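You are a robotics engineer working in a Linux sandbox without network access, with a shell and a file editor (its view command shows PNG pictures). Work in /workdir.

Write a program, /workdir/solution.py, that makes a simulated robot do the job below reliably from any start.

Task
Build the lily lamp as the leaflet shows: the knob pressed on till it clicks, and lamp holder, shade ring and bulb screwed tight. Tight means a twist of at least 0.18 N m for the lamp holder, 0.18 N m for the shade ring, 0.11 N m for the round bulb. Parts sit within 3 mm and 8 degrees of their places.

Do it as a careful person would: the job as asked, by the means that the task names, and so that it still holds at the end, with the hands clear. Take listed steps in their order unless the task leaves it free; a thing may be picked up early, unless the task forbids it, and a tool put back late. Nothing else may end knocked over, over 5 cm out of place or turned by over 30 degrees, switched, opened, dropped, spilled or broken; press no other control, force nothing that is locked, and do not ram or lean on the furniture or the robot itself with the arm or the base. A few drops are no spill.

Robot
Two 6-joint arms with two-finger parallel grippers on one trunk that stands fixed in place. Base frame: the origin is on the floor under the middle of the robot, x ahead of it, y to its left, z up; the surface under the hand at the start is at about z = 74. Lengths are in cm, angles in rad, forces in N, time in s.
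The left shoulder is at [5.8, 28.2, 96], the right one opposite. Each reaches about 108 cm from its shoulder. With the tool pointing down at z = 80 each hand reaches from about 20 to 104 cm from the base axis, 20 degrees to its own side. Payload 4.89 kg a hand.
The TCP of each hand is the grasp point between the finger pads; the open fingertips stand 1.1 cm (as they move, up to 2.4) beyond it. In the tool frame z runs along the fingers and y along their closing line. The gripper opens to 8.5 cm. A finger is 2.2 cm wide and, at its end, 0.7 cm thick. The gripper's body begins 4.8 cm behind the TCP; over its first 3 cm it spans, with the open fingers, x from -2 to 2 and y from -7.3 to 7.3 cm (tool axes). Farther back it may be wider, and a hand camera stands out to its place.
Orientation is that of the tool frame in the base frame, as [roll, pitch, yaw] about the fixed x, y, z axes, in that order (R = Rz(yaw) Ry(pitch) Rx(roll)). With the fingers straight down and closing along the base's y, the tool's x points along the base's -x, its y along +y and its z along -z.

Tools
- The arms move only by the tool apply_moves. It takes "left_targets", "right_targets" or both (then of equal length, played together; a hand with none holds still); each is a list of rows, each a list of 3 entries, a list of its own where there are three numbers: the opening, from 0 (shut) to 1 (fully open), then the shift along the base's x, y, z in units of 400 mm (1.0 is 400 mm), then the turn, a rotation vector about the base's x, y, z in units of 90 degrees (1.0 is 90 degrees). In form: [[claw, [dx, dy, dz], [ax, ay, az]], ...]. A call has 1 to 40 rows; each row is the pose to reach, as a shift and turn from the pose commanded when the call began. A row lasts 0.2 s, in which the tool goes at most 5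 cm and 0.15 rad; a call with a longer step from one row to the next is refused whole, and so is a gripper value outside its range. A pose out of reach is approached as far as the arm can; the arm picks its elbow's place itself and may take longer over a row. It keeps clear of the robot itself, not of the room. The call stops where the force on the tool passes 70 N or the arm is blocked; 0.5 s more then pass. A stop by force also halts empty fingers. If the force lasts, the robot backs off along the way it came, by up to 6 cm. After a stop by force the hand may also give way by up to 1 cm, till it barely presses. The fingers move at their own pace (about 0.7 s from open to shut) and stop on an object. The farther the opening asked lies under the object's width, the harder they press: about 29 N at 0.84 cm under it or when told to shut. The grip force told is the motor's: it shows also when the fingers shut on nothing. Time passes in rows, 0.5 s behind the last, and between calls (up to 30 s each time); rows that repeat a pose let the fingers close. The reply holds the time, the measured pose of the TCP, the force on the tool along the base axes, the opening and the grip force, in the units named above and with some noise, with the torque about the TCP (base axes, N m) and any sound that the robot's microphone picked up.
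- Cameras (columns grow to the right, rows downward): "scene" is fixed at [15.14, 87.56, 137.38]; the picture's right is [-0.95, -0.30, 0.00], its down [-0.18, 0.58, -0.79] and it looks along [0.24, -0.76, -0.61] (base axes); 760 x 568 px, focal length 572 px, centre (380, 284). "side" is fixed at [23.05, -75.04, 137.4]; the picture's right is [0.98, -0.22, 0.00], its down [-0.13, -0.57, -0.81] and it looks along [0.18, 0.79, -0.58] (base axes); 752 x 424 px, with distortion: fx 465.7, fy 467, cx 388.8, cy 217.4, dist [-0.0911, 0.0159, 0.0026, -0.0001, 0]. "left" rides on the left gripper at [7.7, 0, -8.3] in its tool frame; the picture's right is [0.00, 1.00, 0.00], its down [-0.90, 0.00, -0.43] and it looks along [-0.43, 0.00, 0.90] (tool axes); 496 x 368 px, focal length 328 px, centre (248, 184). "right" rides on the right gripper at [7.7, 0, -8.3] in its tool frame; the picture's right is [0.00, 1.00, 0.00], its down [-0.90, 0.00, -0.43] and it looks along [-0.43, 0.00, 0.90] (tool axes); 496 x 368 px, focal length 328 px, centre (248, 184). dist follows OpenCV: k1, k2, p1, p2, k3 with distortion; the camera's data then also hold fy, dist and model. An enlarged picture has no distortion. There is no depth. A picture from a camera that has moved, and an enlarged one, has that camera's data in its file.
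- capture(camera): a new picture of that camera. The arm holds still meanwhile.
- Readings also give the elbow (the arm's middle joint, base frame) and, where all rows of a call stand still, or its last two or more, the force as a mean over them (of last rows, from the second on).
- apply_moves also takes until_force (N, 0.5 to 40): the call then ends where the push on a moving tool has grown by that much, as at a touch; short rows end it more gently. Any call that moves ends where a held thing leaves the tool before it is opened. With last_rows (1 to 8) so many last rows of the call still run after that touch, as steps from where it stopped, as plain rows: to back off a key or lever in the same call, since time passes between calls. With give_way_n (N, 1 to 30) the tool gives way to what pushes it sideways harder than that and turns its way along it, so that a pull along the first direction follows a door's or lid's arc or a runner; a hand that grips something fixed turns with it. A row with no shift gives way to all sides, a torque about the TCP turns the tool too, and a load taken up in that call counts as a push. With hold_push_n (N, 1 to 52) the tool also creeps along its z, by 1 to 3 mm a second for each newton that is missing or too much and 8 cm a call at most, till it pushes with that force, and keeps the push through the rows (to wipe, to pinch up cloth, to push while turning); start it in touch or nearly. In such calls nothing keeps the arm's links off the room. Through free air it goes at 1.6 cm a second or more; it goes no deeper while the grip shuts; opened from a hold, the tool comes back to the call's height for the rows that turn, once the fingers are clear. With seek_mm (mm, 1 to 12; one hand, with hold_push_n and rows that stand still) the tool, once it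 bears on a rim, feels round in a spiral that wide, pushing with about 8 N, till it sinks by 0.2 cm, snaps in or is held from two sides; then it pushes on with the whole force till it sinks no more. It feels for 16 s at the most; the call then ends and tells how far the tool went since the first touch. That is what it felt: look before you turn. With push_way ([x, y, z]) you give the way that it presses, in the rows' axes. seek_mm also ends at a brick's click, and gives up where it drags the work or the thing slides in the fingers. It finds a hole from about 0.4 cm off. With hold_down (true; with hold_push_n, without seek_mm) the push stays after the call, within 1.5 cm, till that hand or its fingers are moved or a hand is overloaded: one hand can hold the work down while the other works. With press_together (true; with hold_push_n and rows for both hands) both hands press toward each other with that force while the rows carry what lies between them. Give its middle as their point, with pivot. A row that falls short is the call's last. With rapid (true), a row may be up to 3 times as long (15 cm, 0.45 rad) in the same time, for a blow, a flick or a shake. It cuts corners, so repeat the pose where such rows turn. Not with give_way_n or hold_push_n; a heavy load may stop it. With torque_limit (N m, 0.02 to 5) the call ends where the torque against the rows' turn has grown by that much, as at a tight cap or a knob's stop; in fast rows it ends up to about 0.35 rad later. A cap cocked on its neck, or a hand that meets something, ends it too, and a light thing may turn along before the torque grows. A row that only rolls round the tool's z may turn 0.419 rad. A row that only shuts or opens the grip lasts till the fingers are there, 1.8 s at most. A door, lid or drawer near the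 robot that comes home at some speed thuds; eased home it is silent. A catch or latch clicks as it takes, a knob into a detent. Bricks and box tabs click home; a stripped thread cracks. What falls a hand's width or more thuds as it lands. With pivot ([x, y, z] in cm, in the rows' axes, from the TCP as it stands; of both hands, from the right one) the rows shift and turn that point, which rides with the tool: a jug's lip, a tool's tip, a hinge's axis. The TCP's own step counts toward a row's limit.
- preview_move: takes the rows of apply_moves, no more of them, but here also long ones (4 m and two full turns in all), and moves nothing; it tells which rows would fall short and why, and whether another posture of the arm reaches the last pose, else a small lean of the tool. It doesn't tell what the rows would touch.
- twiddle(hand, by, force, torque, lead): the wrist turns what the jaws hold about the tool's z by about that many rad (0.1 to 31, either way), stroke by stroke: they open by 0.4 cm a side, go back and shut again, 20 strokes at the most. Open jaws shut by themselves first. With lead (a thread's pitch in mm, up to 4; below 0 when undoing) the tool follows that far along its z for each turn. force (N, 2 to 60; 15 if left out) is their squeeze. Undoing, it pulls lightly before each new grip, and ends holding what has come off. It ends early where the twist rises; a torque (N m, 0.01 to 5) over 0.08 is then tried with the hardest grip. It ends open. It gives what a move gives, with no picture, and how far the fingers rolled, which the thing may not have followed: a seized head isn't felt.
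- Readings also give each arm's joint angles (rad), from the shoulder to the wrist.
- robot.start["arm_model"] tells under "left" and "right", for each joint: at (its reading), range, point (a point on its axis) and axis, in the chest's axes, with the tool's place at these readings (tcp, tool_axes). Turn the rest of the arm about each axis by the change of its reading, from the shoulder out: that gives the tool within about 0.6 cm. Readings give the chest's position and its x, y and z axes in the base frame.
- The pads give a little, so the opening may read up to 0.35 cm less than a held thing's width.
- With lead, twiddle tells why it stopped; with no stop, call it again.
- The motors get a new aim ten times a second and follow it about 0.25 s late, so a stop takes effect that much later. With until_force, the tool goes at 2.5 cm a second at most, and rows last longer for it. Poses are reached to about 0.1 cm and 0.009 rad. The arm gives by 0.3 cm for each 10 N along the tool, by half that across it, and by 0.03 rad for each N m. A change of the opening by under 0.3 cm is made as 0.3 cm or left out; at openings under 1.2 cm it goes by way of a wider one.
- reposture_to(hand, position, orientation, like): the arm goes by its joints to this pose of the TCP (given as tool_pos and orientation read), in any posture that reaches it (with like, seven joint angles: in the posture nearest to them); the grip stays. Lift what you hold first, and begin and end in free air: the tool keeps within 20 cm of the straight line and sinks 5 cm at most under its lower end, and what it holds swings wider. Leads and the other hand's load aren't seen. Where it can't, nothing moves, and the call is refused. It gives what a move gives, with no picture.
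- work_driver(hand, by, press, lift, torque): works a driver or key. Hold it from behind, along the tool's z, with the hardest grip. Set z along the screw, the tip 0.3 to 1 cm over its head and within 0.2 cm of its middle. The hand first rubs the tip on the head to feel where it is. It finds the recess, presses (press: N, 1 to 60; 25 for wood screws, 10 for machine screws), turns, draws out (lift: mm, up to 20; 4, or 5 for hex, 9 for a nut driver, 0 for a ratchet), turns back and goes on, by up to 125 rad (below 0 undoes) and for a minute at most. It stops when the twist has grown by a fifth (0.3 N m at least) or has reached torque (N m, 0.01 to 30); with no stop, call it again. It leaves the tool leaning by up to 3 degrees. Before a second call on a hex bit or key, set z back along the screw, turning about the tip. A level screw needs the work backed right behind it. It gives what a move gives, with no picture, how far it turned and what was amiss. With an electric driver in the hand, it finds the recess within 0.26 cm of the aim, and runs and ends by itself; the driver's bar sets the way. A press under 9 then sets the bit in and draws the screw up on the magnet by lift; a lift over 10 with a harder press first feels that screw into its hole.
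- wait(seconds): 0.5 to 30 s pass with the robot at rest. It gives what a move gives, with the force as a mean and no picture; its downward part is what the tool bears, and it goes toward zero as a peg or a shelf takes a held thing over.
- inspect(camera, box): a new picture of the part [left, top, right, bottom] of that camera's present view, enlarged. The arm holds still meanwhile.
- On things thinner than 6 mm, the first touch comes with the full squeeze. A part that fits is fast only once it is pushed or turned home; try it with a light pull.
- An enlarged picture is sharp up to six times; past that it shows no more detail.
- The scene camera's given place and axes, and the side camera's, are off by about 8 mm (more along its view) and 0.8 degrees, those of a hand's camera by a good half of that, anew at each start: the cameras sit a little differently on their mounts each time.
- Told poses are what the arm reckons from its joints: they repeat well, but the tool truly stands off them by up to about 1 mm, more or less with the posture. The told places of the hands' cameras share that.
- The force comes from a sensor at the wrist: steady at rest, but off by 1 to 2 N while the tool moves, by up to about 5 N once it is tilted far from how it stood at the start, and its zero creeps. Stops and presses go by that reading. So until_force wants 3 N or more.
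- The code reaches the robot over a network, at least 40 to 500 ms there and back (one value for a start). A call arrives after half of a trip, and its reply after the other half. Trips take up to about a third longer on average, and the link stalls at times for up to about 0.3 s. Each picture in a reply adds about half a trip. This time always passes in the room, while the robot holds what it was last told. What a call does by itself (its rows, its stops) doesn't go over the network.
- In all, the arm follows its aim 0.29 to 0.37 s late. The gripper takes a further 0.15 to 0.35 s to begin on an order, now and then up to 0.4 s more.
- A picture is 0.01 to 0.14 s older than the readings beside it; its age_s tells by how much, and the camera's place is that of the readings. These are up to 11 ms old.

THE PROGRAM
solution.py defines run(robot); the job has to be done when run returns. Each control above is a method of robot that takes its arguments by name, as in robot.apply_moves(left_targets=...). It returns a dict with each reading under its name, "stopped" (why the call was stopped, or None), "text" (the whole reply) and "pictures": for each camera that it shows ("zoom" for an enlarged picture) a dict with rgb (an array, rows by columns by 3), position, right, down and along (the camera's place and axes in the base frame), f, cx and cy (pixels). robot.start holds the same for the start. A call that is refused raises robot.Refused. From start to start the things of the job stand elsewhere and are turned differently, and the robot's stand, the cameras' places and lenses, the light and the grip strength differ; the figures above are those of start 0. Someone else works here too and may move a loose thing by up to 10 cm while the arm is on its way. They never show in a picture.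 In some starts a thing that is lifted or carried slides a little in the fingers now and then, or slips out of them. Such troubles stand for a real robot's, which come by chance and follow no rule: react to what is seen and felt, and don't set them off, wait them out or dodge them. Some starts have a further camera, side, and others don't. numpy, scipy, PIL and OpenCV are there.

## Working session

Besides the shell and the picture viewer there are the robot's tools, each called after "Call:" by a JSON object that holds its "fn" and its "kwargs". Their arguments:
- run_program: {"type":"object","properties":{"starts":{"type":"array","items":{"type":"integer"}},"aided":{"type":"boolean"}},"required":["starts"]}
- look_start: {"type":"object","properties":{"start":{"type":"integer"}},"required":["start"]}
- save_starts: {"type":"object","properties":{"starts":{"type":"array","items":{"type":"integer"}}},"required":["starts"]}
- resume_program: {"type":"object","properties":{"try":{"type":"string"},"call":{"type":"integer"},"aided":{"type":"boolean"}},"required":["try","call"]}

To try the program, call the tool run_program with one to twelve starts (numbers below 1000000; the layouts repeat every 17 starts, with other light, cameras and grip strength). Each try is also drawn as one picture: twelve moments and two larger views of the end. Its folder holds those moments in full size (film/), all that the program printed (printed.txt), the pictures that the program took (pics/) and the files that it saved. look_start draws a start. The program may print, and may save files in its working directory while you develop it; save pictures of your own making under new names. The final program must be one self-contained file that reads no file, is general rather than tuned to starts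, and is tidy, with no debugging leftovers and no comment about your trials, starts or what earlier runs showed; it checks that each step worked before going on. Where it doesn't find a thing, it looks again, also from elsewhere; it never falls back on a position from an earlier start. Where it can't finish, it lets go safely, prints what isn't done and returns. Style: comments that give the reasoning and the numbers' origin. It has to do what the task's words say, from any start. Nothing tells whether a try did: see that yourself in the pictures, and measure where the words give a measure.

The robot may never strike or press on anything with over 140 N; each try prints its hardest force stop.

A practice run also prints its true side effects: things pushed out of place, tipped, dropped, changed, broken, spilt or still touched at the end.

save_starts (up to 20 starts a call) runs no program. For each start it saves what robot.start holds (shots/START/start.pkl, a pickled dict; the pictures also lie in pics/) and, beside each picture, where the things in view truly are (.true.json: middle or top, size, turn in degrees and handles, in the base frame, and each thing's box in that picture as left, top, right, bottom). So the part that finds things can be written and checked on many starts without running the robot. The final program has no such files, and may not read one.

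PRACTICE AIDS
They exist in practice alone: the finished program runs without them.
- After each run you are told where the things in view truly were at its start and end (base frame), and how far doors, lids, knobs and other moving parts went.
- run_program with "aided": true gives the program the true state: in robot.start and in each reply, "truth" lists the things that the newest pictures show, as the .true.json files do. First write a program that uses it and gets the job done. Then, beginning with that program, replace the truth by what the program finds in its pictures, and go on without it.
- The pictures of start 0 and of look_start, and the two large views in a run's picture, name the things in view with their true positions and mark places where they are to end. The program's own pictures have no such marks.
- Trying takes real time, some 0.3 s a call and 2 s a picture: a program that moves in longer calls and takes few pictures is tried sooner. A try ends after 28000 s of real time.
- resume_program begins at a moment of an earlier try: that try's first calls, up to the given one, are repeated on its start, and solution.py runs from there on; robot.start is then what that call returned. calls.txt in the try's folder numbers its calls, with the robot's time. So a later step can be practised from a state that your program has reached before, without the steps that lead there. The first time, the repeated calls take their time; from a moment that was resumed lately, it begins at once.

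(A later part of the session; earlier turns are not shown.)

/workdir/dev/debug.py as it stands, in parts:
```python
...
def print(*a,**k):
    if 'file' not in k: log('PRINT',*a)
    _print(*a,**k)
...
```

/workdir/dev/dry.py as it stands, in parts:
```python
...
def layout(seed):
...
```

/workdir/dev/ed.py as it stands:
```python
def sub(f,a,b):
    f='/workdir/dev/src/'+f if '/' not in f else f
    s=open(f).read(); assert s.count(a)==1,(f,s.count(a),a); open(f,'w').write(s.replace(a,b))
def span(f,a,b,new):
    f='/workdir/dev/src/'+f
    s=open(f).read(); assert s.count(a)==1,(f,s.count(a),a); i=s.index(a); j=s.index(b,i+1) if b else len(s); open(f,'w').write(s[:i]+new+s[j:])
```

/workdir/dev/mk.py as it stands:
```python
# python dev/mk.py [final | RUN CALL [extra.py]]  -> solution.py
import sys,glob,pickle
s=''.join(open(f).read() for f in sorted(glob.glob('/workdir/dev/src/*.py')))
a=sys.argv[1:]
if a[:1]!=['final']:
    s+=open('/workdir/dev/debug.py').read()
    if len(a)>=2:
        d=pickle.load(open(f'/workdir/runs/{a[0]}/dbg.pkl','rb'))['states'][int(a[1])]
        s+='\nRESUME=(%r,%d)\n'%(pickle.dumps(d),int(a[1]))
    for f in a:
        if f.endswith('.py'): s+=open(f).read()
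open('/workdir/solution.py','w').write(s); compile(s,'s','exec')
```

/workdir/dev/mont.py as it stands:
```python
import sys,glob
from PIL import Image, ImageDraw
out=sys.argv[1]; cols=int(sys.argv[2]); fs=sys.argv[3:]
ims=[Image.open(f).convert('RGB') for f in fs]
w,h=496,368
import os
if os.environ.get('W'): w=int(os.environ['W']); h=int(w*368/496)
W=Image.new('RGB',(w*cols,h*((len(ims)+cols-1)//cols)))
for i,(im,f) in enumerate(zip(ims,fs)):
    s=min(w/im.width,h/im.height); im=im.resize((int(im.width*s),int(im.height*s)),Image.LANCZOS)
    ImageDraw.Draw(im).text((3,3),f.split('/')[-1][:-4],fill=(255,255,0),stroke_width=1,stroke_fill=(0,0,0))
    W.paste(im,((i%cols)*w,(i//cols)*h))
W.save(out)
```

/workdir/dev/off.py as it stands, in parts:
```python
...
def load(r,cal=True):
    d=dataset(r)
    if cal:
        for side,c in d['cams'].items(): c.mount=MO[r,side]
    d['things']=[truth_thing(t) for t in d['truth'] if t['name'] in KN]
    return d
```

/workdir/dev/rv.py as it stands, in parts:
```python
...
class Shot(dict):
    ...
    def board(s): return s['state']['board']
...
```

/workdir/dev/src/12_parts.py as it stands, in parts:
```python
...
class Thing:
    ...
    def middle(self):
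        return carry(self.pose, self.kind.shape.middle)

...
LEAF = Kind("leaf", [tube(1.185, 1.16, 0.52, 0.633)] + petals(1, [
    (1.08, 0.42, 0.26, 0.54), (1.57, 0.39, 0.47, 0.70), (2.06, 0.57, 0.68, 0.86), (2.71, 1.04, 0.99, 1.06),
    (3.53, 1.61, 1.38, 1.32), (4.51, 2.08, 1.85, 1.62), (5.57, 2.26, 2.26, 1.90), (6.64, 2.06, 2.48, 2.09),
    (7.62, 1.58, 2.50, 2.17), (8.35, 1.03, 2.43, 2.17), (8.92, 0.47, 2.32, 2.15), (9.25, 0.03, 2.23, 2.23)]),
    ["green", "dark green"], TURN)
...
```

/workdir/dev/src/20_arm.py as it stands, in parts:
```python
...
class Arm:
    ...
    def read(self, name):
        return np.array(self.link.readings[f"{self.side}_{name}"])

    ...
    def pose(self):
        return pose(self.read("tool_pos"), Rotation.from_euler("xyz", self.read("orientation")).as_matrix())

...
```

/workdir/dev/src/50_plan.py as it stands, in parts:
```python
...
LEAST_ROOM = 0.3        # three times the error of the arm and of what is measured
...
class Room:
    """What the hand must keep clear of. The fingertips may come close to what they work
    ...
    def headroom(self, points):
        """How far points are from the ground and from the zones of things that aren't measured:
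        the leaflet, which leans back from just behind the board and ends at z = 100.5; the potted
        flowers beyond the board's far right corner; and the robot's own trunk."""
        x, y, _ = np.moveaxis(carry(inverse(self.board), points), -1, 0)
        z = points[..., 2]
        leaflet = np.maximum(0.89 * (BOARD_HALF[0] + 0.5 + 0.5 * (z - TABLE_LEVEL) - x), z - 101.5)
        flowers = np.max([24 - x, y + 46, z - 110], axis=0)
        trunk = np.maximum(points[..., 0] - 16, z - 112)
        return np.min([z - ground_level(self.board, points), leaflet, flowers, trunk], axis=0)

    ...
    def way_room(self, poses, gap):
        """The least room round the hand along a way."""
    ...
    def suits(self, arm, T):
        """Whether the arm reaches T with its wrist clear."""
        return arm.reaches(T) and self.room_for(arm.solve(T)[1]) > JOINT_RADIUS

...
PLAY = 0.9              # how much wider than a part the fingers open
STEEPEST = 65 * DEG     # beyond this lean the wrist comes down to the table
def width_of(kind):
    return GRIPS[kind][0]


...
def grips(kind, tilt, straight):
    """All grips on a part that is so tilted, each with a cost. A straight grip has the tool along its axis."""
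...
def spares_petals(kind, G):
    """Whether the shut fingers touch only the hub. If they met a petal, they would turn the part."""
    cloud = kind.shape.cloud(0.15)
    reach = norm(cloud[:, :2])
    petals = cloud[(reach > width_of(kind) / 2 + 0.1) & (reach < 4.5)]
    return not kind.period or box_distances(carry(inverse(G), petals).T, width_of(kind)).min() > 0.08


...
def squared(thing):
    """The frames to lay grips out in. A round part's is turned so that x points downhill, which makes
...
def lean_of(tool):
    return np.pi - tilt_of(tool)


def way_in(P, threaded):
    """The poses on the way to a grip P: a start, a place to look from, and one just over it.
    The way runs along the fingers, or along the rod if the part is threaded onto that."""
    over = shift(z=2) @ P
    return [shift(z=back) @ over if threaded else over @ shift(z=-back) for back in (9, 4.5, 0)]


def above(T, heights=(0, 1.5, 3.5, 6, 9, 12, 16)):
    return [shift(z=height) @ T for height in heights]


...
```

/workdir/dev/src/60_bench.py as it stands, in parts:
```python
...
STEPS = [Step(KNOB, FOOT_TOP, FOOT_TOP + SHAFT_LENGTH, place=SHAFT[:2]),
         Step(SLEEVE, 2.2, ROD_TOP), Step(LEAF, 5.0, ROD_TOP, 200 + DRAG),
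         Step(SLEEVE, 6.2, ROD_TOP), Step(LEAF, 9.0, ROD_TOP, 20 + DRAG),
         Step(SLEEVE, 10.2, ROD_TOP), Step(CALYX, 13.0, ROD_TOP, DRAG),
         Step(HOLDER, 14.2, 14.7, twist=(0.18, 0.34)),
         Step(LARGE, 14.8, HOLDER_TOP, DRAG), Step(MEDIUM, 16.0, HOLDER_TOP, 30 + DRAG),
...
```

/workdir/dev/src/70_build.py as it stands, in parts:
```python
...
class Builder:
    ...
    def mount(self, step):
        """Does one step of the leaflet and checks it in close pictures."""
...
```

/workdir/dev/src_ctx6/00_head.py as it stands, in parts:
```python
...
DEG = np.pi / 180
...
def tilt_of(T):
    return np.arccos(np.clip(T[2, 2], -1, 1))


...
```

```bash
cd /workdir; python - <<'E'
import json,numpy as np,cv2
def ray(f,px):
    j=json.load(open(f)); K=np.array([[j['f'],0,j['cx']],[0,j.get('fy',j['f']),j['cy']],[0,0,1]])
    u=cv2.undistortPoints(np.array([[px]],float),K,np.array(j.get('dist',[0]*5),float))[0,0]
    return np.array(j['position']),u[0]*np.array(j['right'])+u[1]*np.array(j['down'])+np.array(j['along'])
for f,pts in(('shots/0/pics/000_side.json',[(268,128),(273,260),(278,420),(20,0),(75,130)]),('shots/0/pics/000_scene.json',[(548,149),(490,410),(475,566),(760,20),(690,300)])):
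    for p in pts:
        o,d=ray(f,p); print(p,[np.round(o+d*(z-o[2])/d[2],1) for z in(74,80,86)])
E
W=500 python dev/mont.py v/stands.png 3 shots/{2,5,9,11,13,15}/pics/000_side.png
```

```text
(268, 128) [array([15.1, 67.9, 74. ]), array([15.9, 54.4, 80. ]), array([16.6, 40.8, 86. ])]
(273, 260) [array([15.5,  1.6, 74. ]), array([16.2, -5.6, 80. ]), array([ 17. , -12.9,  86. ])]
(278, 420) [array([ 15.3, -35.1,  74. ]), array([ 16. , -38.8,  80. ]), array([ 16.8, -42.6,  86. ])]
(20, 0) [array([-197.2,  395. ,   74. ]), array([-176.4,  350.5,   80. ]), array([-155.5,  306. ,   86. ])]
(75, 130) [array([-49.7,  83.8,  74. ]), array([-42.9,  68.8,  80. ]), array([-36. ,  53.7,  86. ])]
(548, 149) [array([ 15.1, -60.5,  74. ]), array([ 15.1, -46.5,  80. ]), array([ 15.1, -32.5,  86. ])]
(490, 410) [array([16.3, 31.9, 74. ]), array([16.1, 37.1, 80. ]), array([16. , 42.4, 86. ])]
(475, 566) [array([14.5, 54.5, 74. ]), array([14.5, 57.6, 80. ]), array([14.6, 60.7, 86. ])]
(760, 20) [array([ -67. , -233.7,   74. ]), array([ -59.2, -203.3,   80. ]), array([ -51.4, -172.9,   86. ])]
(690, 300) [array([-13.5,  -3.3,  74. ]), array([-10.8,   5.3,  80. ]), array([-8.1, 13.9, 86. ])]
```

View /workdir/v/stands.png

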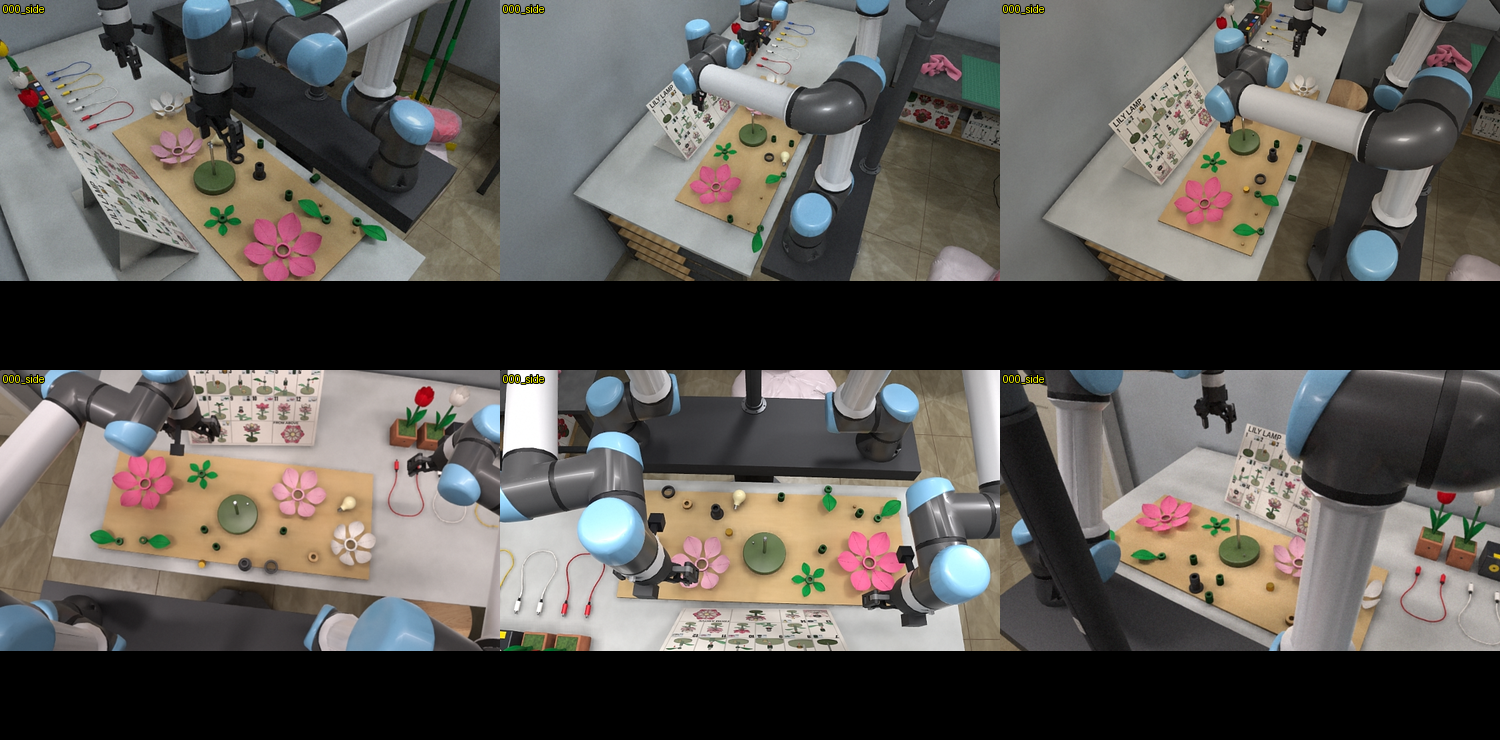

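```bash
cd /workdir; export OMP_NUM_THREADS=1; cp -r dev/src dev/src_ctx7; python - <<'E'
exec(open('/workdir/dev/ed.py').read())
sub('50_plan.py','''flowers beyond the board's far right corner; and the robot's own trunk."""''','''flowers beyond the board's far right corner; and the robot's own trunk, a beam that ends
        at x = 16 and z = 80, with the arms' bases on its ends and a mast behind its middle."""''')
sub('50_plan.py','''        trunk = np.maximum(points[..., 0] - 16, z - 112)
''','''        between_bases = np.minimum(20 - np.abs(points[..., 1]), np.minimum(z - 80, points[..., 0]))
        trunk = np.max([points[..., 0] - 16, z - 112, between_bases], axis=0)
''')
E
(python dev/dry.py 108 109; python dev/dry.py 140 146) & python dev/dry.py 150 157; wait
```

```text
150 [54.  10.2] -90 ok ['aside knob'] 40s
108 [44.   6.6] -90 ok ['aside sleeve', 'aside shade ring'] 51s
151 [59.   3.3] -90 ok [] 31s
140 [59.   6.5] -90 ok [] 30s
152 [59.   2.1] -90 ok [] 34s
141 [49. 11.] -90 ok ['aside sleeve'] 36s
153 [59.   5.5] 138 ok [] 30s
142 [44.   0.3] -83 ok ['aside shade ring'] 32s
154 [49.   6.9] -90 ok ['aside knob'] 31s
143 [74.  10.7] -90 FAIL step 5 the leaf can't be taken as it lies [(array([-22. ,  31.4,   0.3]), 0)] [] 30s
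155 [44.  9.] -90 ok [] 29s
144 [49.  -0.3] -90 ok ['aside shade ring'] 36s
156 [74.  -0.9] -90 ok ['aside shade ring'] 30s
145 [54.   2.2] -90 ok ['aside sleeve'] 39s
```

```bash
cd /workdir; export OMP_NUM_THREADS=1; cat > dev/t47.py <<'E'
import sys; sys.argv=['x']; __name__='x'
exec(open('/workdir/dev/dry.py').read())
j=layout(143); b=j.bench
try:
    for st in STEPS:
        j.link.clicked=False; j.mount(st)
except Setback as e: print(e)
print(b.foot[:3,3],b.board[:3,3])
for t in b.loose+b.fixtures: print(t.kind.name,t.pose[:3,3],round(tilt_of(t.pose)/DEG),t.pose[:3,0])
thing=[t for t in b.loose if t.kind is LEAF][0]
rest=[o for o in b.loose if o is not thing]; fast=b.lamp+b.fixtures
room=Room(b.board,[thing],rest+fast); gap=width_of(LEAF)+PLAY
from collections import Counter; C=Counter()
for T in squared(thing):
    for cost,G in grips(LEAF,tilt_of(T),False):
        P=T@G
        if lean_of(P)>STEEPEST: continue
        if not spares_petals(LEAF,G): C['petal']+=1; continue
        path=way_in(P,False); path+=above(path[0],(4,8,13))
        s=[all(room.suits(a,X) for X in [P]+path[:4]) for a in b.hands]
        r=room.way_room([P]+path,gap)
        C[(tuple(s),bool(r>=LEAST_ROOM),round(float(r),1))]+=1
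print(C)
E
python dev/t47.py 2>&1 | tail -30
```

```text
the leaf can't be taken as it lies
[74.  10.7 74.9] [71.  10.7 74.9]
large whorl [76.  42.6 74.9] 0 [-0.8  0.7  0. ]
calyx [81.1 23.4 74.9] 0 [0.7 0.7 0. ]
medium whorl [76.7 -7.3 74.9] 0 [-0.4  0.9  0. ]
small whorl [ 73.4 -26.   74.9] 0 [ 1.  -0.3  0. ]
leaf [52.3 46.1 74. ] 0 [-0.1 -1.   0. ]
lamp holder [66.3  2.4 74.9] 0 [1.  0.3 0. ]
bulb [ 63.8 -22.5  75.5] 71 [-0.3  0.2 -0.9]
shade ring [62.7 17.9 74.9] 0 [ 0.9 -0.3  0. ]
sleeve [68.9 19.1 74.9] 0 [0.9 0.4 0. ]
bulb stand [ 58.5 -14.3  74.9] 0 [1. 0. 0.]
peg [57.5 39.2 74.9] 0 [1. 0. 0.]
peg [57.5 51.2 74.9] 0 [1. 0. 0.]
Counter({((True, False), False, -1.0): 304, 'petal': 254, ((False, False), False, -1.0): 58, ((False, False), False, -2.1): 2, ((False, False), False, -0.3): 2, ((False, False), False, 0.3): 1, ((False, False), False, -2.4): 1, ((False, False), True, 1.8): 1, ((False, False), True, 2.5): 1})
```

```bash
cd /workdir; python dev/mk.py
```

```text
(no output)
```

Call:
{"fn": "run_program", "kwargs": {"starts": [51,52,53,54,55,56,57,58,59,60], "aided": true}}

```text
start 51: the program ran to its end; ended at 1638 s after 611 calls; force stops 0; side effects: none; picture: runs/027_start51/film.png
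truly, at the start (base frame, cm): lamp foot middle [49.0, 10.0, 82.4], turned -90.0 degrees; stem sleeve middle [39.7, -8.2, 76.3], turned 4.0 degrees; stem leaf middle [29.8, 48.4, 75.8], turned 34.0 degrees; stem sleeve middle [25.6, 24.0, 75.1], turned -88.0 degrees; stem leaf middle [26.6, 34.1, 75.3], turned 100.0 degrees; stem sleeve middle [39.1, 46.0, 76.3], turned 179.0 degrees; green star calyx middle [56.5, 23.0, 75.5], turned -90.0 degrees; large petal whorl middle [51.0, 41.5, 76.8], turned -90.0 degrees; medium petal whorl middle [53.0, -8.5, 77.1], turned -90.0 degrees; small petal whorl middle [39.0, -30.3, 77.3], turned -69.0 degrees; lamp holder middle [45.7, 24.8, 77.3], turned -119.0 degrees; shade ring middle [28.8, 7.5, 75.5], turned 46.0 degrees; round bulb middle [29.5, -15.6, 76.5], turned -137.0 degrees; dimmer knob middle [38.6, 20.7, 75.7], turned 51.0 degrees; lily lamp leaflet middle [77.3, 7.3, 87.3], turned -91.0 degrees; red plug middle [67.6, -40.9, 74.7], turned -90.0 degrees
truly, at the end (base frame, cm): lamp foot middle [49.0, 10.0, 82.4], turned -90.0 degrees; stem sleeve middle [49.0, 10.0, 78.5], turned 3.0 degrees; stem leaf middle [47.6, 13.7, 81.2], turned 110.0 degrees; stem sleeve middle [49.0, 9.9, 86.5], turned -88.0 degrees; stem leaf middle [50.4, 6.1, 85.2], turned -70.0 degrees; stem sleeve middle [49.0, 10.0, 82.5], turned 147.0 degrees; green star calyx middle [49.0, 9.5, 88.5], turned -91.0 degrees; large petal whorl middle [49.0, 10.0, 91.5], turned -152.0 degrees; medium petal whorl middle [49.0, 9.9, 93.1], turned -63.0 degrees; small petal whorl middle [49.1, 9.9, 94.5], turned -34.0 degrees; lamp holder middle [49.0, 10.0, 91.5], turned -81.0 degrees; shade ring middle [49.0, 10.0, 93.9], turned 93.0 degrees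; round bulb middle [49.0, 10.0, 95.7], turned 141.0 degrees; dimmer knob middle [46.4, 6.6, 77.9], turned 35.0 degrees; white lead middle [56.7, -59.5, 74.3]; red lead middle [56.7, -44.5, 74.3]
The lamp is built.

start 52: the program ran to its end; ended at 1590 s after 661 calls; force stops 0; side effects: none; picture: runs/027_start52/film.png
truly, at the start (base frame, cm): lamp foot middle [74.0, 5.0, 82.4], turned -90.0 degrees; stem sleeve middle [63.8, 31.9, 76.3], turned 55.0 degrees; stem leaf middle [58.1, 49.7, 74.8], turned 6.0 degrees; stem sleeve middle [50.6, 33.7, 75.1], turned 87.0 degrees; stem leaf middle [57.2, 25.4, 76.2], turned 167.0 degrees; stem sleeve middle [54.5, 14.5, 76.3], turned 77.0 degrees; green star calyx middle [81.5, 18.0, 75.5], turned -90.0 degrees; large petal whorl middle [76.0, 36.5, 76.8], turned -90.0 degrees; medium petal whorl middle [77.1, -12.2, 77.1], turned 87.0 degrees; small petal whorl middle [60.1, -33.2, 77.3], turned -77.0 degrees; lamp holder middle [62.6, 9.8, 77.3], turned -178.0 degrees; shade ring middle [59.9, 16.9, 75.5], turned 167.0 degrees; round bulb middle [63.5, -24.6, 76.5], turned 10.0 degrees; dimmer knob middle [56.3, 6.1, 75.7], turned 14.0 degrees; lamp work board middle [71.0, 5.0, 75.2], turned -90.0 degrees
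truly, at the end (base frame, cm): lamp foot middle [74.0, 4.9, 82.4], turned -92.0 degrees; stem leaf middle [75.4, 1.1, 85.2], turned -71.0 degrees; stem sleeve middle [74.0, 4.9, 86.5], turned 25.0 degrees; stem leaf middle [72.7, 8.7, 81.2], turned 109.0 degrees; stem sleeve middle [74.0, 4.9, 78.5], turned 74.0 degrees; green star calyx middle [74.0, 4.5, 88.5], turned -91.0 degrees; large petal whorl middle [74.0, 5.0, 91.6], turned -89.0 degrees; medium petal whorl middle [74.1, 5.0, 93.1], turned 58.0 degrees; small petal whorl middle [74.1, 5.0, 94.5], turned -40.0 degrees; lamp holder middle [74.0, 4.9, 91.5], turned -28.0 degrees; shade ring middle [74.0, 4.9, 93.9], turned -166.0 degrees; round bulb middle [74.0, 4.9, 95.7], turned 137.0 degrees; dimmer knob middle [71.3, 1.6, 77.9], turned 11.0 degrees
Step 3: the hand touched something on its way to the leaf.
Not done: small whorl (turned too far).

start 53: the program ran to its end; ended at 1763 s after 627 calls; force stops 0; side effects: none; picture: runs/027_start53/film.png
truly, at the start (base frame, cm): lamp foot middle [44.0, 5.0, 82.4], turned -90.0 degrees; stem sleeve middle [23.7, 3.6, 76.3], turned -156.0 degrees; stem leaf middle [24.7, 48.2, 76.2], turned 89.0 degrees; stem sleeve middle [32.5, 25.4, 76.3], turned 71.0 degrees; stem leaf middle [31.2, 33.9, 76.2], turned -77.0 degrees; stem sleeve middle [20.8, 25.5, 75.1], turned -89.0 degrees; green star calyx middle [51.5, 18.0, 75.5], turned -90.0 degrees; large petal whorl middle [46.0, 36.5, 76.8], turned -90.0 degrees; medium petal whorl middle [46.2, -12.4, 77.1], turned -90.0 degrees; small petal whorl middle [36.1, -34.9, 77.3], turned -112.0 degrees; lamp holder middle [32.8, 13.1, 77.3], turned -106.0 degrees; shade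 ring middle [33.4, 3.2, 75.5], turned 125.0 degrees; round bulb middle [33.8, -7.5, 76.5], turned -24.0 degrees; dimmer knob middle [33.7, -16.0, 75.7], turned -25.0 degrees; lily lamp leaflet middle [71.1, 1.0, 87.3], turned -92.0 degrees; red plug middle [62.6, -45.9, 74.7], turned -90.0 degrees
truly, at the end (base frame, cm): lamp foot middle [44.1, 4.9, 82.4], turned -91.0 degrees; stem sleeve middle [44.1, 4.9, 82.5], turned -135.0 degrees; stem leaf middle [45.4, 1.1, 85.2], turned -71.0 degrees; stem sleeve middle [44.1, 4.9, 78.5], turned 39.0 degrees; stem leaf middle [42.7, 8.7, 81.2], turned 110.0 degrees; stem sleeve middle [44.1, 4.9, 86.5], turned -98.0 degrees; green star calyx middle [44.1, 4.4, 88.5], turned -92.0 degrees; large petal whorl middle [44.1, 4.9, 91.5], turned -154.0 degrees; medium petal whorl middle [44.0, 4.9, 93.1], turned -61.0 degrees; small petal whorl middle [44.1, 4.9, 94.5], turned -92.0 degrees; lamp holder middle [44.1, 4.9, 91.5], turned 94.0 degrees; shade ring middle [44.1, 4.9, 93.9], turned 46.0 degrees; round bulb middle [44.1, 4.9, 95.7], turned 160.0 degrees; dimmer knob middle [41.4, 1.6, 77.9], turned -90.0 degrees; white lead middle [51.7, -64.5, 74.3]; red lead middle [51.7, -49.5, 74.3]
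The lamp is built.

start 54: the program ran to its end; ended at 1537 s after 588 calls; force stops 0; side effects: none; picture: runs/027_start54/film.png
truly, at the start (base frame, cm): lamp foot middle [49.0, 10.0, 82.4], turned -90.0 degrees; stem sleeve middle [32.7, 14.6, 76.3], turned 13.0 degrees; stem leaf middle [33.9, 48.6, 76.2], turned -97.0 degrees; stem sleeve middle [39.6, 17.5, 76.3], turned 164.0 degrees; stem leaf middle [32.5, 34.4, 76.2], turned -90.0 degrees; stem sleeve middle [32.5, -6.8, 76.3], turned 171.0 degrees; green star calyx middle [56.5, 23.0, 75.5], turned -90.0 degrees; large petal whorl middle [51.0, 41.5, 76.8], turned -90.0 degrees; medium petal whorl middle [53.0, -8.5, 77.1], turned -90.0 degrees; small petal whorl middle [46.6, -28.1, 77.3], turned 50.0 degrees; lamp holder middle [36.2, -0.5, 77.3], turned 117.0 degrees; shade ring middle [27.3, 6.1, 75.2], turned 48.0 degrees; round bulb middle [28.4, -25.6, 76.2], turned -166.0 degrees; dimmer knob middle [27.3, 30.9, 74.8], turned -30.0 degrees; lily lamp leaflet middle [78.0, 14.4, 87.3], turned -99.0 degrees; lamp work board middle [46.0, 10.0, 75.2], turned -90.0 degrees
truly, at the end (base frame, cm): lamp foot middle [49.1, 10.0, 82.4], turned -91.0 degrees; stem sleeve middle [49.1, 10.0, 82.5], turned 9.0 degrees; stem leaf middle [47.7, 13.8, 81.2], turned 110.0 degrees; stem sleeve middle [49.1, 10.0, 86.5], turned 162.0 degrees; stem leaf middle [50.5, 6.2, 85.2], turned -71.0 degrees; stem sleeve middle [49.1, 10.1, 78.5], turned 168.0 degrees; green star calyx middle [49.0, 9.5, 88.5], turned -91.0 degrees; large petal whorl middle [49.1, 10.0, 91.5], turned -151.0 degrees; medium petal whorl middle [49.0, 10.0, 93.1], turned -61.0 degrees; small petal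 whorl middle [49.1, 10.0, 94.5], turned 88.0 degrees; lamp holder middle [49.1, 10.0, 91.5], turned -128.0 degrees; shade ring middle [49.1, 10.0, 93.9], turned -128.0 degrees; round bulb middle [49.1, 10.0, 95.7], turned 0.0 degrees; dimmer knob middle [46.4, 6.7, 77.9], turned -101.0 degrees; white lead middle [56.7, -59.5, 74.3]; red lead middle [56.7, -44.5, 74.3]
The lamp is built.

start 55: the program ran to its end; ended at 1569 s after 595 calls; force stops 0; side effects: none; picture: runs/027_start55/film.png
truly, at the start (base frame, cm): lamp foot middle [53.4, 10.6, 82.4], turned -89.0 degrees; stem sleeve middle [46.7, 21.1, 76.3], turned 15.0 degrees; stem leaf middle [39.6, 49.8, 76.2], turned 127.0 degrees; stem sleeve middle [41.4, 40.8, 76.3], turned -165.0 degrees; stem leaf middle [39.4, 30.6, 76.2], turned -14.0 degrees; stem sleeve middle [30.9, 19.9, 75.1], turned 103.0 degrees; green star calyx middle [60.7, 23.7, 75.5], turned -89.0 degrees; large petal whorl middle [55.0, 42.1, 76.8], turned -89.0 degrees; medium petal whorl middle [56.0, -11.2, 77.1], turned 39.0 degrees; small petal whorl middle [42.2, -31.4, 77.3], turned 177.0 degrees; lamp holder middle [34.0, 13.2, 77.3], turned -53.0 degrees; shade ring middle [36.0, -20.6, 75.5], turned 167.0 degrees; round bulb middle [35.5, -5.3, 76.5], turned -81.0 degrees; dimmer knob middle [41.3, 23.3, 75.7], turned 125.0 degrees; lily lamp leaflet middle [82.8, 16.0, 87.3], turned -89.0 degrees; red plug middle [72.6, -40.9, 74.7], turned -90.0 degrees
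truly, at the end (base frame, cm): lamp foot middle [53.4, 10.5, 82.4], turned -91.0 degrees; stem sleeve middle [53.4, 10.4, 78.5], turned -5.0 degrees; stem leaf middle [54.6, 6.6, 85.2], turned -73.0 degrees; stem sleeve middle [53.4, 10.5, 82.5], turned 168.0 degrees; stem leaf middle [52.1, 14.3, 81.2], turned 109.0 degrees; stem sleeve middle [53.4, 10.5, 86.5], turned 26.0 degrees; green star calyx middle [53.4, 10.0, 88.5], turned -94.0 degrees; large petal whorl middle [53.4, 10.5, 91.6], turned -149.0 degrees; medium petal whorl middle [53.4, 10.5, 93.1], turned 61.0 degrees; small petal whorl middle [53.4, 10.6, 94.5], turned -149.0 degrees; lamp holder middle [53.4, 10.5, 91.5], turned 142.0 degrees; shade ring middle [53.4, 10.5, 93.9], turned -66.0 degrees; round bulb middle [53.4, 10.5, 95.7], turned 45.0 degrees; dimmer knob middle [50.7, 7.1, 77.9], turned 115.0 degrees; white lead middle [61.7, -59.5, 74.3]; red lead middle [61.7, -44.5, 74.3]
The lamp is built.

start 56: the program ran to its end; ended at 2006 s after 721 calls; force stops 0; side effects: none; picture: runs/027_start56/film.png
truly, at the start (base frame, cm): lamp foot middle [43.8, 0.3, 82.4], turned -90.0 degrees; stem sleeve middle [34.1, -0.9, 76.3], turned 170.0 degrees; stem leaf middle [22.0, 45.0, 74.8], turned 93.0 degrees; stem sleeve middle [25.9, -1.5, 76.3], turned -85.0 degrees; stem leaf middle [25.4, 18.5, 76.2], turned 58.0 degrees; stem sleeve middle [34.2, 42.4, 76.3], turned -168.0 degrees; green star calyx middle [51.4, 13.3, 75.5], turned -90.0 degrees; large petal whorl middle [45.9, 31.8, 76.8], turned -90.0 degrees; medium petal whorl middle [47.7, -18.2, 77.1], turned -90.0 degrees; small petal whorl middle [47.7, -36.6, 77.3], turned -161.0 degrees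; lamp holder middle [24.1, -11.4, 77.3], turned -41.0 degrees; shade ring middle [32.3, 9.0, 75.5], turned 80.0 degrees; round bulb middle [25.6, 8.0, 76.5], turned 50.0 degrees; dimmer knob middle [28.0, -30.1, 75.7], turned 130.0 degrees; lily lamp leaflet middle [71.9, 2.6, 87.3], turned -95.0 degrees; red plug middle [62.6, -50.9, 74.7], turned -90.0 degrees
truly, at the end (base frame, cm): lamp foot middle [43.9, 0.3, 82.4], turned -91.0 degrees; stem sleeve middle [43.9, 0.3, 86.5], turned 132.0 degrees; stem leaf middle [45.3, -3.6, 85.2], turned -71.0 degrees; stem sleeve middle [43.9, 0.3, 82.5], turned -86.0 degrees; stem leaf middle [42.5, 4.1, 81.2], turned 110.0 degrees; stem sleeve middle [43.9, 0.3, 78.5], turned 130.0 degrees; green star calyx middle [43.9, -0.3, 88.5], turned -92.0 degrees; large petal whorl middle [43.9, 0.3, 91.5], turned -152.0 degrees; medium petal whorl middle [43.9, 0.2, 93.1], turned -63.0 degrees; small petal whorl middle [44.0, 0.2, 94.5], turned -94.0 degrees; lamp holder middle [43.9, 0.3, 91.5], turned 93.0 degrees; shade ring middle [43.9, 0.3, 93.9], turned 28.0 degrees; round bulb middle [43.9, 0.3, 95.7], turned 29.0 degrees; dimmer knob middle [41.2, -3.1, 77.9], turned -112.0 degrees; red lead middle [51.7, -54.5, 74.3]; white lead middle [51.7, -69.5, 74.3]
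Step 5: the fingers didn't get the leaf.
The lamp is built.

start 57: the program ran to its end; ended at 2005 s after 720 calls; force stops 0; side effects: none; picture: runs/027_start57/film.png
truly, at the start (base frame, cm): lamp foot middle [74.0, 5.0, 82.4], turned -90.0 degrees; stem sleeve middle [58.6, -6.8, 76.3], turned 51.0 degrees; stem leaf middle [58.2, 46.9, 76.3], turned 5.0 degrees; stem sleeve middle [61.7, 37.1, 76.3], turned 156.0 degrees; stem leaf middle [56.1, 25.5, 76.2], turned -162.0 degrees; stem sleeve middle [50.7, 8.9, 75.1], turned 84.0 degrees; green star calyx middle [81.5, 18.0, 75.5], turned -90.0 degrees; large petal whorl middle [76.0, 36.5, 76.8], turned -90.0 degrees; medium petal whorl middle [78.0, -13.5, 77.1], turned -90.0 degrees; small petal whorl middle [75.6, -34.1, 77.3], turned 83.0 degrees; lamp holder middle [65.5, -12.2, 77.3], turned 142.0 degrees; shade ring middle [58.8, 6.5, 75.5], turned -109.0 degrees; round bulb middle [57.9, -27.0, 76.5], turned -74.0 degrees; dimmer knob middle [52.1, -23.4, 74.8], turned -179.0 degrees; lamp work board middle [71.0, 5.0, 75.2], turned -90.0 degrees
truly, at the end (base frame, cm): lamp foot middle [74.0, 5.0, 82.4], turned -91.0 degrees; stem sleeve middle [74.0, 5.0, 78.5], turned 50.0 degrees; stem leaf middle [75.3, 1.2, 85.2], turned -71.0 degrees; stem sleeve middle [74.0, 5.0, 82.5], turned 137.0 degrees; stem leaf middle [72.7, 8.8, 81.2], turned 109.0 degrees; stem sleeve middle [74.0, 5.0, 86.5], turned 176.0 degrees; green star calyx middle [74.0, 4.5, 88.5], turned -92.0 degrees; large petal whorl middle [74.0, 5.0, 91.5], turned -91.0 degrees; medium petal whorl middle [74.1, 5.0, 93.1], turned -62.0 degrees; small petal whorl middle [74.1, 5.0, 94.5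], turned 87.0 degrees; lamp holder middle [74.0, 5.0, 91.5], turned -95.0 degrees; shade ring middle [74.0, 5.0, 93.9], turned -129.0 degrees; round bulb middle [74.0, 5.0, 95.7], turned -150.0 degrees; dimmer knob middle [71.4, 1.7, 77.9], turned -180.0 degrees
Step 3: the fingers didn't get the leaf.
Step 9: the large whorl doesn't sit right.
The lamp is built.

start 58: the program ran to its end; ended at 1453 s after 595 calls; force stops 0; side effects: none; picture: runs/027_start58/film.png
truly, at the start (base frame, cm): lamp foot middle [53.2, 6.4, 82.4], turned -89.0 degrees; stem sleeve middle [35.7, 16.1, 76.3], turned 128.0 degrees; stem leaf middle [33.4, 49.1, 76.2], turned 71.0 degrees; stem sleeve middle [41.9, 42.5, 76.3], turned -40.0 degrees; stem leaf middle [36.2, 30.5, 76.2], turned -89.0 degrees; stem sleeve middle [41.7, 35.5, 76.3], turned 67.0 degrees; green star calyx middle [60.4, 19.5, 75.5], turned -89.0 degrees; large petal whorl middle [54.6, 37.9, 76.8], turned -89.0 degrees; medium petal whorl middle [57.5, -12.1, 77.1], turned -89.0 degrees; small petal whorl middle [45.1, -33.5, 77.3], turned -98.0 degrees; lamp holder middle [47.4, 19.6, 77.3], turned -54.0 degrees; shade ring middle [35.1, 9.6, 75.5], turned 131.0 degrees; round bulb middle [46.3, -17.6, 76.5], turned 38.0 degrees; dimmer knob middle [44.5, -8.3, 75.7], turned -161.0 degrees; lily lamp leaflet middle [82.1, 11.9, 87.3], turned -88.0 degrees; lamp work board middle [50.2, 6.3, 75.2], turned -89.0 degrees
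truly, at the end (base frame, cm): lamp foot middle [53.1, 6.2, 82.4], turned -91.0 degrees; stem sleeve middle [53.1, 6.2, 78.5], turned 127.0 degrees; stem leaf middle [51.7, 10.0, 81.2], turned 111.0 degrees; stem sleeve middle [53.1, 6.2, 86.5], turned -70.0 degrees; stem leaf middle [54.5, 2.4, 85.2], turned -70.0 degrees; stem sleeve middle [53.2, 6.2, 82.5], turned 66.0 degrees; green star calyx middle [53.1, 5.7, 88.5], turned -90.0 degrees; large petal whorl middle [53.1, 6.2, 91.6], turned -150.0 degrees; medium petal whorl middle [53.1, 6.2, 93.1], turned -60.0 degrees; small petal whorl middle [53.1, 6.2, 94.5], turned -31.0 degrees; lamp holder middle [53.1, 6.2, 91.5], turned 87.0 degrees; shade ring middle [53.1, 6.2, 93.9], turned -27.0 degrees; round bulb middle [53.1, 6.2, 95.7], turned -65.0 degrees; dimmer knob middle [50.5, 2.9, 77.9], turned -164.0 degrees; white lead middle [61.7, -59.5, 74.3]; red lead middle [61.7, -44.5, 74.3]
The lamp is built.

start 59: the program ran to its end; ended at 1537 s after 617 calls; force stops 0; side effects: none; picture: runs/027_start59/film.png
truly, at the start (base frame, cm): lamp foot middle [49.0, 0.0, 82.4], turned -90.0 degrees; stem sleeve middle [39.4, 24.7, 76.3], turned 96.0 degrees; stem leaf middle [35.2, 40.5, 76.2], turned 56.0 degrees; stem sleeve middle [38.9, 18.5, 76.3], turned 167.0 degrees; stem leaf middle [32.5, 24.4, 76.2], turned -90.0 degrees; stem sleeve middle [34.5, 12.9, 76.3], turned 95.0 degrees; green star calyx middle [56.5, 13.0, 75.5], turned -90.0 degrees; large petal whorl middle [53.0, 32.2, 76.8], turned -94.0 degrees; medium petal whorl middle [53.0, -18.5, 77.1], turned -90.0 degrees; small petal whorl middle [39.0, -42.5, 77.3], turned 24.0 degrees; lamp holder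 middle [36.6, -14.4, 77.3], turned -76.0 degrees; shade ring middle [28.8, -28.9, 75.5], turned 88.0 degrees; round bulb middle [36.5, 3.7, 76.5], turned 9.0 degrees; dimmer knob middle [27.1, 21.8, 74.8], turned 66.0 degrees; lily lamp leaflet middle [74.9, 5.5, 87.3], turned -88.0 degrees; lamp work board middle [46.0, 0.0, 75.2], turned -90.0 degrees
truly, at the end (base frame, cm): lamp foot middle [48.8, 0.1, 82.4], turned -100.0 degrees; stem sleeve middle [48.8, 0.1, 86.5], turned 67.0 degrees; stem leaf middle [48.0, 4.0, 81.2], turned 101.0 degrees; stem sleeve middle [48.8, 0.0, 82.5], turned 143.0 degrees; stem leaf middle [49.6, -3.9, 85.2], turned -79.0 degrees; stem sleeve middle [48.8, 0.0, 78.5], turned 83.0 degrees; green star calyx middle [48.7, -0.4, 88.5], turned -100.0 degrees; large petal whorl middle [48.8, 0.1, 91.5], turned -161.0 degrees; medium petal whorl middle [48.7, 0.1, 93.1], turned -72.0 degrees; small petal whorl middle [48.9, 0.1, 94.5], turned 77.0 degrees; lamp holder middle [48.8, 0.1, 91.5], turned 112.0 degrees; shade ring middle [48.8, 0.1, 93.9], turned 19.0 degrees; round bulb middle [48.8, 0.1, 95.7], turned -162.0 degrees; dimmer knob middle [45.6, -2.8, 77.9], turned -40.0 degrees; red lead middle [56.7, -54.5, 74.3]; white lead middle [56.7, -69.5, 74.3]
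The lamp is built.

start 60: the program ran to its end; ended at 1832 s after 695 calls; force stops 0; side effects: none; picture: runs/027_start60/film.png
truly, at the start (base frame, cm): lamp foot middle [59.0, 0.0, 82.4], turned -90.0 degrees; stem sleeve middle [35.4, 9.6, 75.1], turned 95.0 degrees; stem leaf middle [42.3, 35.8, 76.2], turned 24.0 degrees; stem sleeve middle [37.1, -5.1, 75.4], turned -164.0 degrees; stem leaf middle [41.0, 22.2, 76.2], turned 164.0 degrees; stem sleeve middle [46.2, -3.2, 76.3], turned -5.0 degrees; green star calyx middle [66.5, 13.0, 75.5], turned -90.0 degrees; large petal whorl middle [61.0, 31.5, 76.8], turned -90.0 degrees; medium petal whorl middle [63.0, -18.5, 77.1], turned -90.0 degrees; small petal whorl middle [45.9, -39.8, 77.3], turned 128.0 degrees; lamp holder middle [45.6, 3.2, 77.3], turned -158.0 degrees; shade ring middle [46.4, 14.5, 75.5], turned -80.0 degrees; round bulb middle [50.7, -21.0, 76.5], turned -13.0 degrees; dimmer knob middle [49.4, 20.8, 75.7], turned 21.0 degrees; lamp work board middle [56.0, 0.0, 75.2], turned -90.0 degrees; red lead middle [66.7, -54.5, 74.3]
truly, at the end (base frame, cm): lamp foot middle [58.9, 0.0, 82.4], turned -93.0 degrees; stem sleeve middle [58.9, 0.0, 86.5], turned 130.0 degrees; stem leaf middle [60.2, -3.9, 85.2], turned -73.0 degrees; stem sleeve middle [58.9, 0.0, 78.5], turned 177.0 degrees; stem leaf middle [57.7, 3.8, 81.2], turned 108.0 degrees; stem sleeve middle [58.9, 0.0, 82.5], turned -17.0 degrees; green star calyx middle [58.9, -0.5, 88.5], turned -93.0 degrees; large petal whorl middle [58.9, 0.0, 91.5], turned -153.0 degrees; medium petal whorl middle [58.9, -0.1, 93.1], turned -64.0 degrees; small petal whorl middle [58.9, 0.1, 94.5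], turned 145.0 degrees; lamp holder middle [58.9, 0.0, 91.5], turned -22.0 degrees; shade ring middle [58.9, 0.0, 93.9], turned -66.0 degrees; round bulb middle [58.9, 0.0, 95.7], turned 136.0 degrees; dimmer knob middle [56.1, -3.3, 77.9], turned 1.0 degrees
Step 7: the calyx doesn't sit right.
The lamp is built.
```

```bash
cd /workdir; python dev/summ.py 027; cat dev/yaws.py; python dev/yaws.py 027_start52 2>&1 | tail -40
```

```text
# 027_start51 layout 0  611 1638.0 EN seeks 1 aside 1 press 1 ramps ['0.36/18', '0.29/17', '0.18/6']
    foot -90.0 calyx -1 whorls -2 -3 -4 z [77.9, 91.5, 93.9, 95.7]
# 027_start52 layout 1  661 1590.2 EN seeks 1 aside 1 press 0 ramps ['0.36/20', '0.28/6', '0.19/9']
     159  400.3 PRINT Step 3: the hand touched something on its way to the leaf.
     661 1590.2 PRINT Not done: small whorl (turned too far).
    foot -92.0 calyx 1 whorls 3 0 -8 z [77.9, 91.5, 93.9, 95.7]
# 027_start53 layout 2  627 1762.6 EN seeks 1 aside 2 press 1 ramps ['0.36/27', '0.26/8', '0.18/4']
    foot -91.0 calyx -1 whorls -3 0 -1 z [77.9, 91.5, 93.9, 95.7]
# 027_start54 layout 3  588 1536.9 EN seeks 1 aside 0 press 1 ramps ['0.36/23', '0.29/6', '0.20/6']
    foot -91.0 calyx 0 whorls 0 0 -1 z [77.9, 91.5, 93.9, 95.7]
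# 027_start55 layout 4  595 1569.0 EN seeks 4 aside 1 press 1 ramps ['0.34/19', '0.27/4', '0.18/7']
    foot -91.0 calyx -3 whorls 2 2 2 z [77.9, 91.5, 93.9, 95.7]
# 027_start56 layout 5  721 2005.8 EN seeks 0 aside 3 press 1 ramps ['0.33/21', '0.27/12', '0.16/6']
     251  741.4 PRINT Step 5: the fingers didn't get the leaf.
    foot -91.0 calyx -1 whorls -1 -2 -3 z [77.9, 91.5, 93.9, 95.7]
# 027_start57 layout 6  720 2004.0 EN seeks 0 aside 1 press 1 ramps ['0.34/25', '0.24/8', '0.13/6']
     167  484.5 PRINT Step 3: the fingers didn't get the leaf.
     457 1256.8 PRINT Step 9: the large whorl doesn't sit right.
    foot -91.0 calyx -1 whorls 0 -1 -2 z [77.9, 91.5, 93.9, 95.7]
# 027_start58 layout 7  595 1452.5 EN seeks 0 aside 1 press 0 ramps ['0.34/20', '0.25/8', '0.16/8']
    foot -91.0 calyx 1 whorls 1 1 0 z [77.9, 91.5, 93.9, 95.7]
# 027_start59 layout 8  617 1536.9 EN seeks 0 aside 2 press 1 ramps ['0.33/21', '0.29/10', '0.16/6']
    foot -100.0 calyx 0 whorls -1 -2 -3 z [77.9, 91.5, 93.9, 95.7]
# 027_start60 layout 9  695 1831.3 EN seeks 1 aside 1 press 1 ramps ['0.34/20', '0.26/9', '0.19/8']
     306  835.4 PRINT Step 7: the calyx doesn't sit right.
    foot -93.0 calyx 0 whorls 0 -1 -2 z [77.9, 91.5, 93.9, 95.7]
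import pickle,sys,glob
for run in sys.argv[1:]:
    d=pickle.load(open(glob.glob(f'/workdir/runs/*{run}')[-1]+'/dbg.pkl','rb')); last=None
    for s in d['shots']:
        if len(s['state']['mounted'])<7: continue
        row=[(t['name'].replace(' petal whorl','').split()[-1],t['yaw']) for t in s['truth'] if t['name'] in('lamp foot','green star calyx','lamp holder','large petal whorl','medium petal whorl','small petal whorl','shade ring') and abs(t['centre'][0]-s['state']['foot'][0,3])+abs(t['centre'][1]-s['state']['foot'][1,3])<1.5]
        if row!=last: print(s['n'],s['tag'],row)
        last=row
341 take [('foot', -90.0), ('calyx', -87.0)]
346 measure_load [('foot', -90.0), ('calyx', -87.0), ('holder', 6.0)]
416 lamp_views [('foot', -90.0), ('calyx', -90.0), ('holder', -27.0)]
430 measure_load [('foot', -90.0), ('calyx', -90.0), ('large', -82.0), ('holder', -27.0)]
443 lamp_views [('foot', -90.0), ('calyx', -90.0), ('large', -88.0), ('holder', -27.0)]
458 measure_load [('foot', -90.0), ('calyx', -90.0), ('large', -88.0), ('medium', 62.0), ('holder', -27.0)]
481 measure_load [('foot', -90.0), ('calyx', -90.0), ('large', -88.0), ('medium', 62.0), ('small', -28.0), ('holder', -27.0)]
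509 measure_load [('foot', -90.0), ('calyx', -90.0), ('large', -88.0), ('medium', 62.0), ('small', -28.0), ('holder', -27.0), ('ring', 34.0)]
559 lamp_views [('foot', -91.0), ('calyx', -91.0), ('large', -89.0), ('medium', 59.0), ('small', -39.0), ('holder', -28.0), ('ring', -166.0)]
654 lamp_views [('foot', -92.0), ('calyx', -91.0), ('large', -89.0), ('medium', 58.0), ('small', -40.0), ('holder', -28.0), ('ring', -166.0)]
```

```bash
cd /workdir; awk '$1>=505 && $1<=560' runs/027_start52/log.txt | cut -c1-220; echo; python dev/yaws.py 027_start59 | cut -c1-200; grep -A1 -E "ramp" runs/027_start57/log.txt | grep -v "^--" | cut -c1-220
```

```text
 507 1221.9   took gap 4.06
 512 1239.5     fit_load worth 0.68
 512 1239.5   load moved [ 0.1   0.01 -0.89] [-0.21 -0.45  2.11] old err [-0.04  0.09 -0.87] tilt 0/1 new err [0.03 0.01 0.03] tilt 1/1
 513 1239.5     fit_lamp n 94 worth 0.78
 513 1239.5   aim moved [ 0.03 -0.03] 0.00 err [-0.02 -0.02  0.  ] tilt 0/0 yawerr 0.0
 515 1246.5     feel False [-3.37  3.5   0.4 ] bottom [-0.    0.01 19.37] F [ 0.1 -0.1  0.2] 
 516 1248.4     feel True [-1.17  4.    0.1 ] bottom [ 0.01 -0.01 19.02] F [0.6 0.  1. ] 
 517 1249.8     turn True roll -2.42 z 20.58 20.50 F [0.  0.1 1.5] M [ 0.03 -0.06 -0.07] gap 4.03
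 518 1251.7     feel True [0.8 9.  0.1] bottom [ 0.03 -0.05 18.95] F [-1.2 -0.3 -2.6] 
 520 1255.0 == screw
 526 1271.0     turn False roll 2.75 z 21.06 20.89 F [-0.8 -4.6  3.2] M [0.16 0.   0.02] gap 4.19
 533 1290.8     turn False roll 2.75 z 21.03 20.85 F [-1.8  0.   3.9] M [-0.18 -0.17  0.03] gap 4.06
 539 1308.0     turn True roll 1.86 z 21.06 20.94 F [-0.2 -0.4  0.6] M [ 0.13 -0.1  -0.16] gap 4.19
 555 1327.8     ramp [0.16 0.18 0.21 0.24 0.28 0.31]

284 lamp_views [('foot', -90.0), ('calyx', -87.0)]
294 measure_load [('foot', -90.0), ('calyx', -87.0), ('holder', 155.0)]
365 lamp_views [('foot', -90.0), ('calyx', -89.0), ('holder', 124.0)]
380 measure_load [('foot', -90.0), ('calyx', -89.0), ('large', -148.0), ('holder', 124.0)]
408 measure_load [('foot', -90.0), ('calyx', -89.0), ('large', -148.0), ('medium', -58.0), ('holder', 124.0)]
431 measure_load [('foot', -90.0), ('calyx', -89.0), ('large', -148.0), ('medium', -58.0), ('small', 92.0), ('holder', 124.0)]
474 measure_load [('foot', -90.0), ('calyx', -89.0), ('large', -148.0), ('medium', -58.0), ('small', 92.0), ('holder', 124.0), ('ring', -141.0)]
522 lamp_views [('foot', -100.0), ('calyx', -99.0), ('large', -160.0), ('medium', -71.0), ('small', 78.0), ('holder', 113.0), ('ring', 20.0)]
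610 lamp_views [('foot', -100.0), ('calyx', -100.0), ('large', -161.0), ('medium', -72.0), ('small', 77.0), ('holder', 112.0), ('ring', 19.0)]
 424 1169.9     ramp [0.06 0.07 0.09 0.07 0.12 0.11 0.1  0.14 0.16 0.15 0.16 0.16 0.17 0.2  0.21 0.2  0.24 0.24 0.29 0.3  0.3  0.3  0.33 0.34 0.35]
 430 1184.0     fit find_threaded worth 0.64 shift [ 0.02  0.   -0.02] turn [-0.15  0.4   3.56]
 621 1719.3     ramp [0.1  0.1  0.12 0.2  0.19 0.19 0.26 0.28]
 627 1733.0     fit find_threaded worth 0.64 shift [-0.04 -0.01 -0.04] turn [1.02 0.31 2.99]
 709 1974.0     ramp [0.09 0.1  0.11 0.12 0.13 0.15]
 715 1988.7     fit find_threaded worth 0.65 shift [-0.03  0.05  0.  ] turn [ 0.24 -0.05 -2.92]
```

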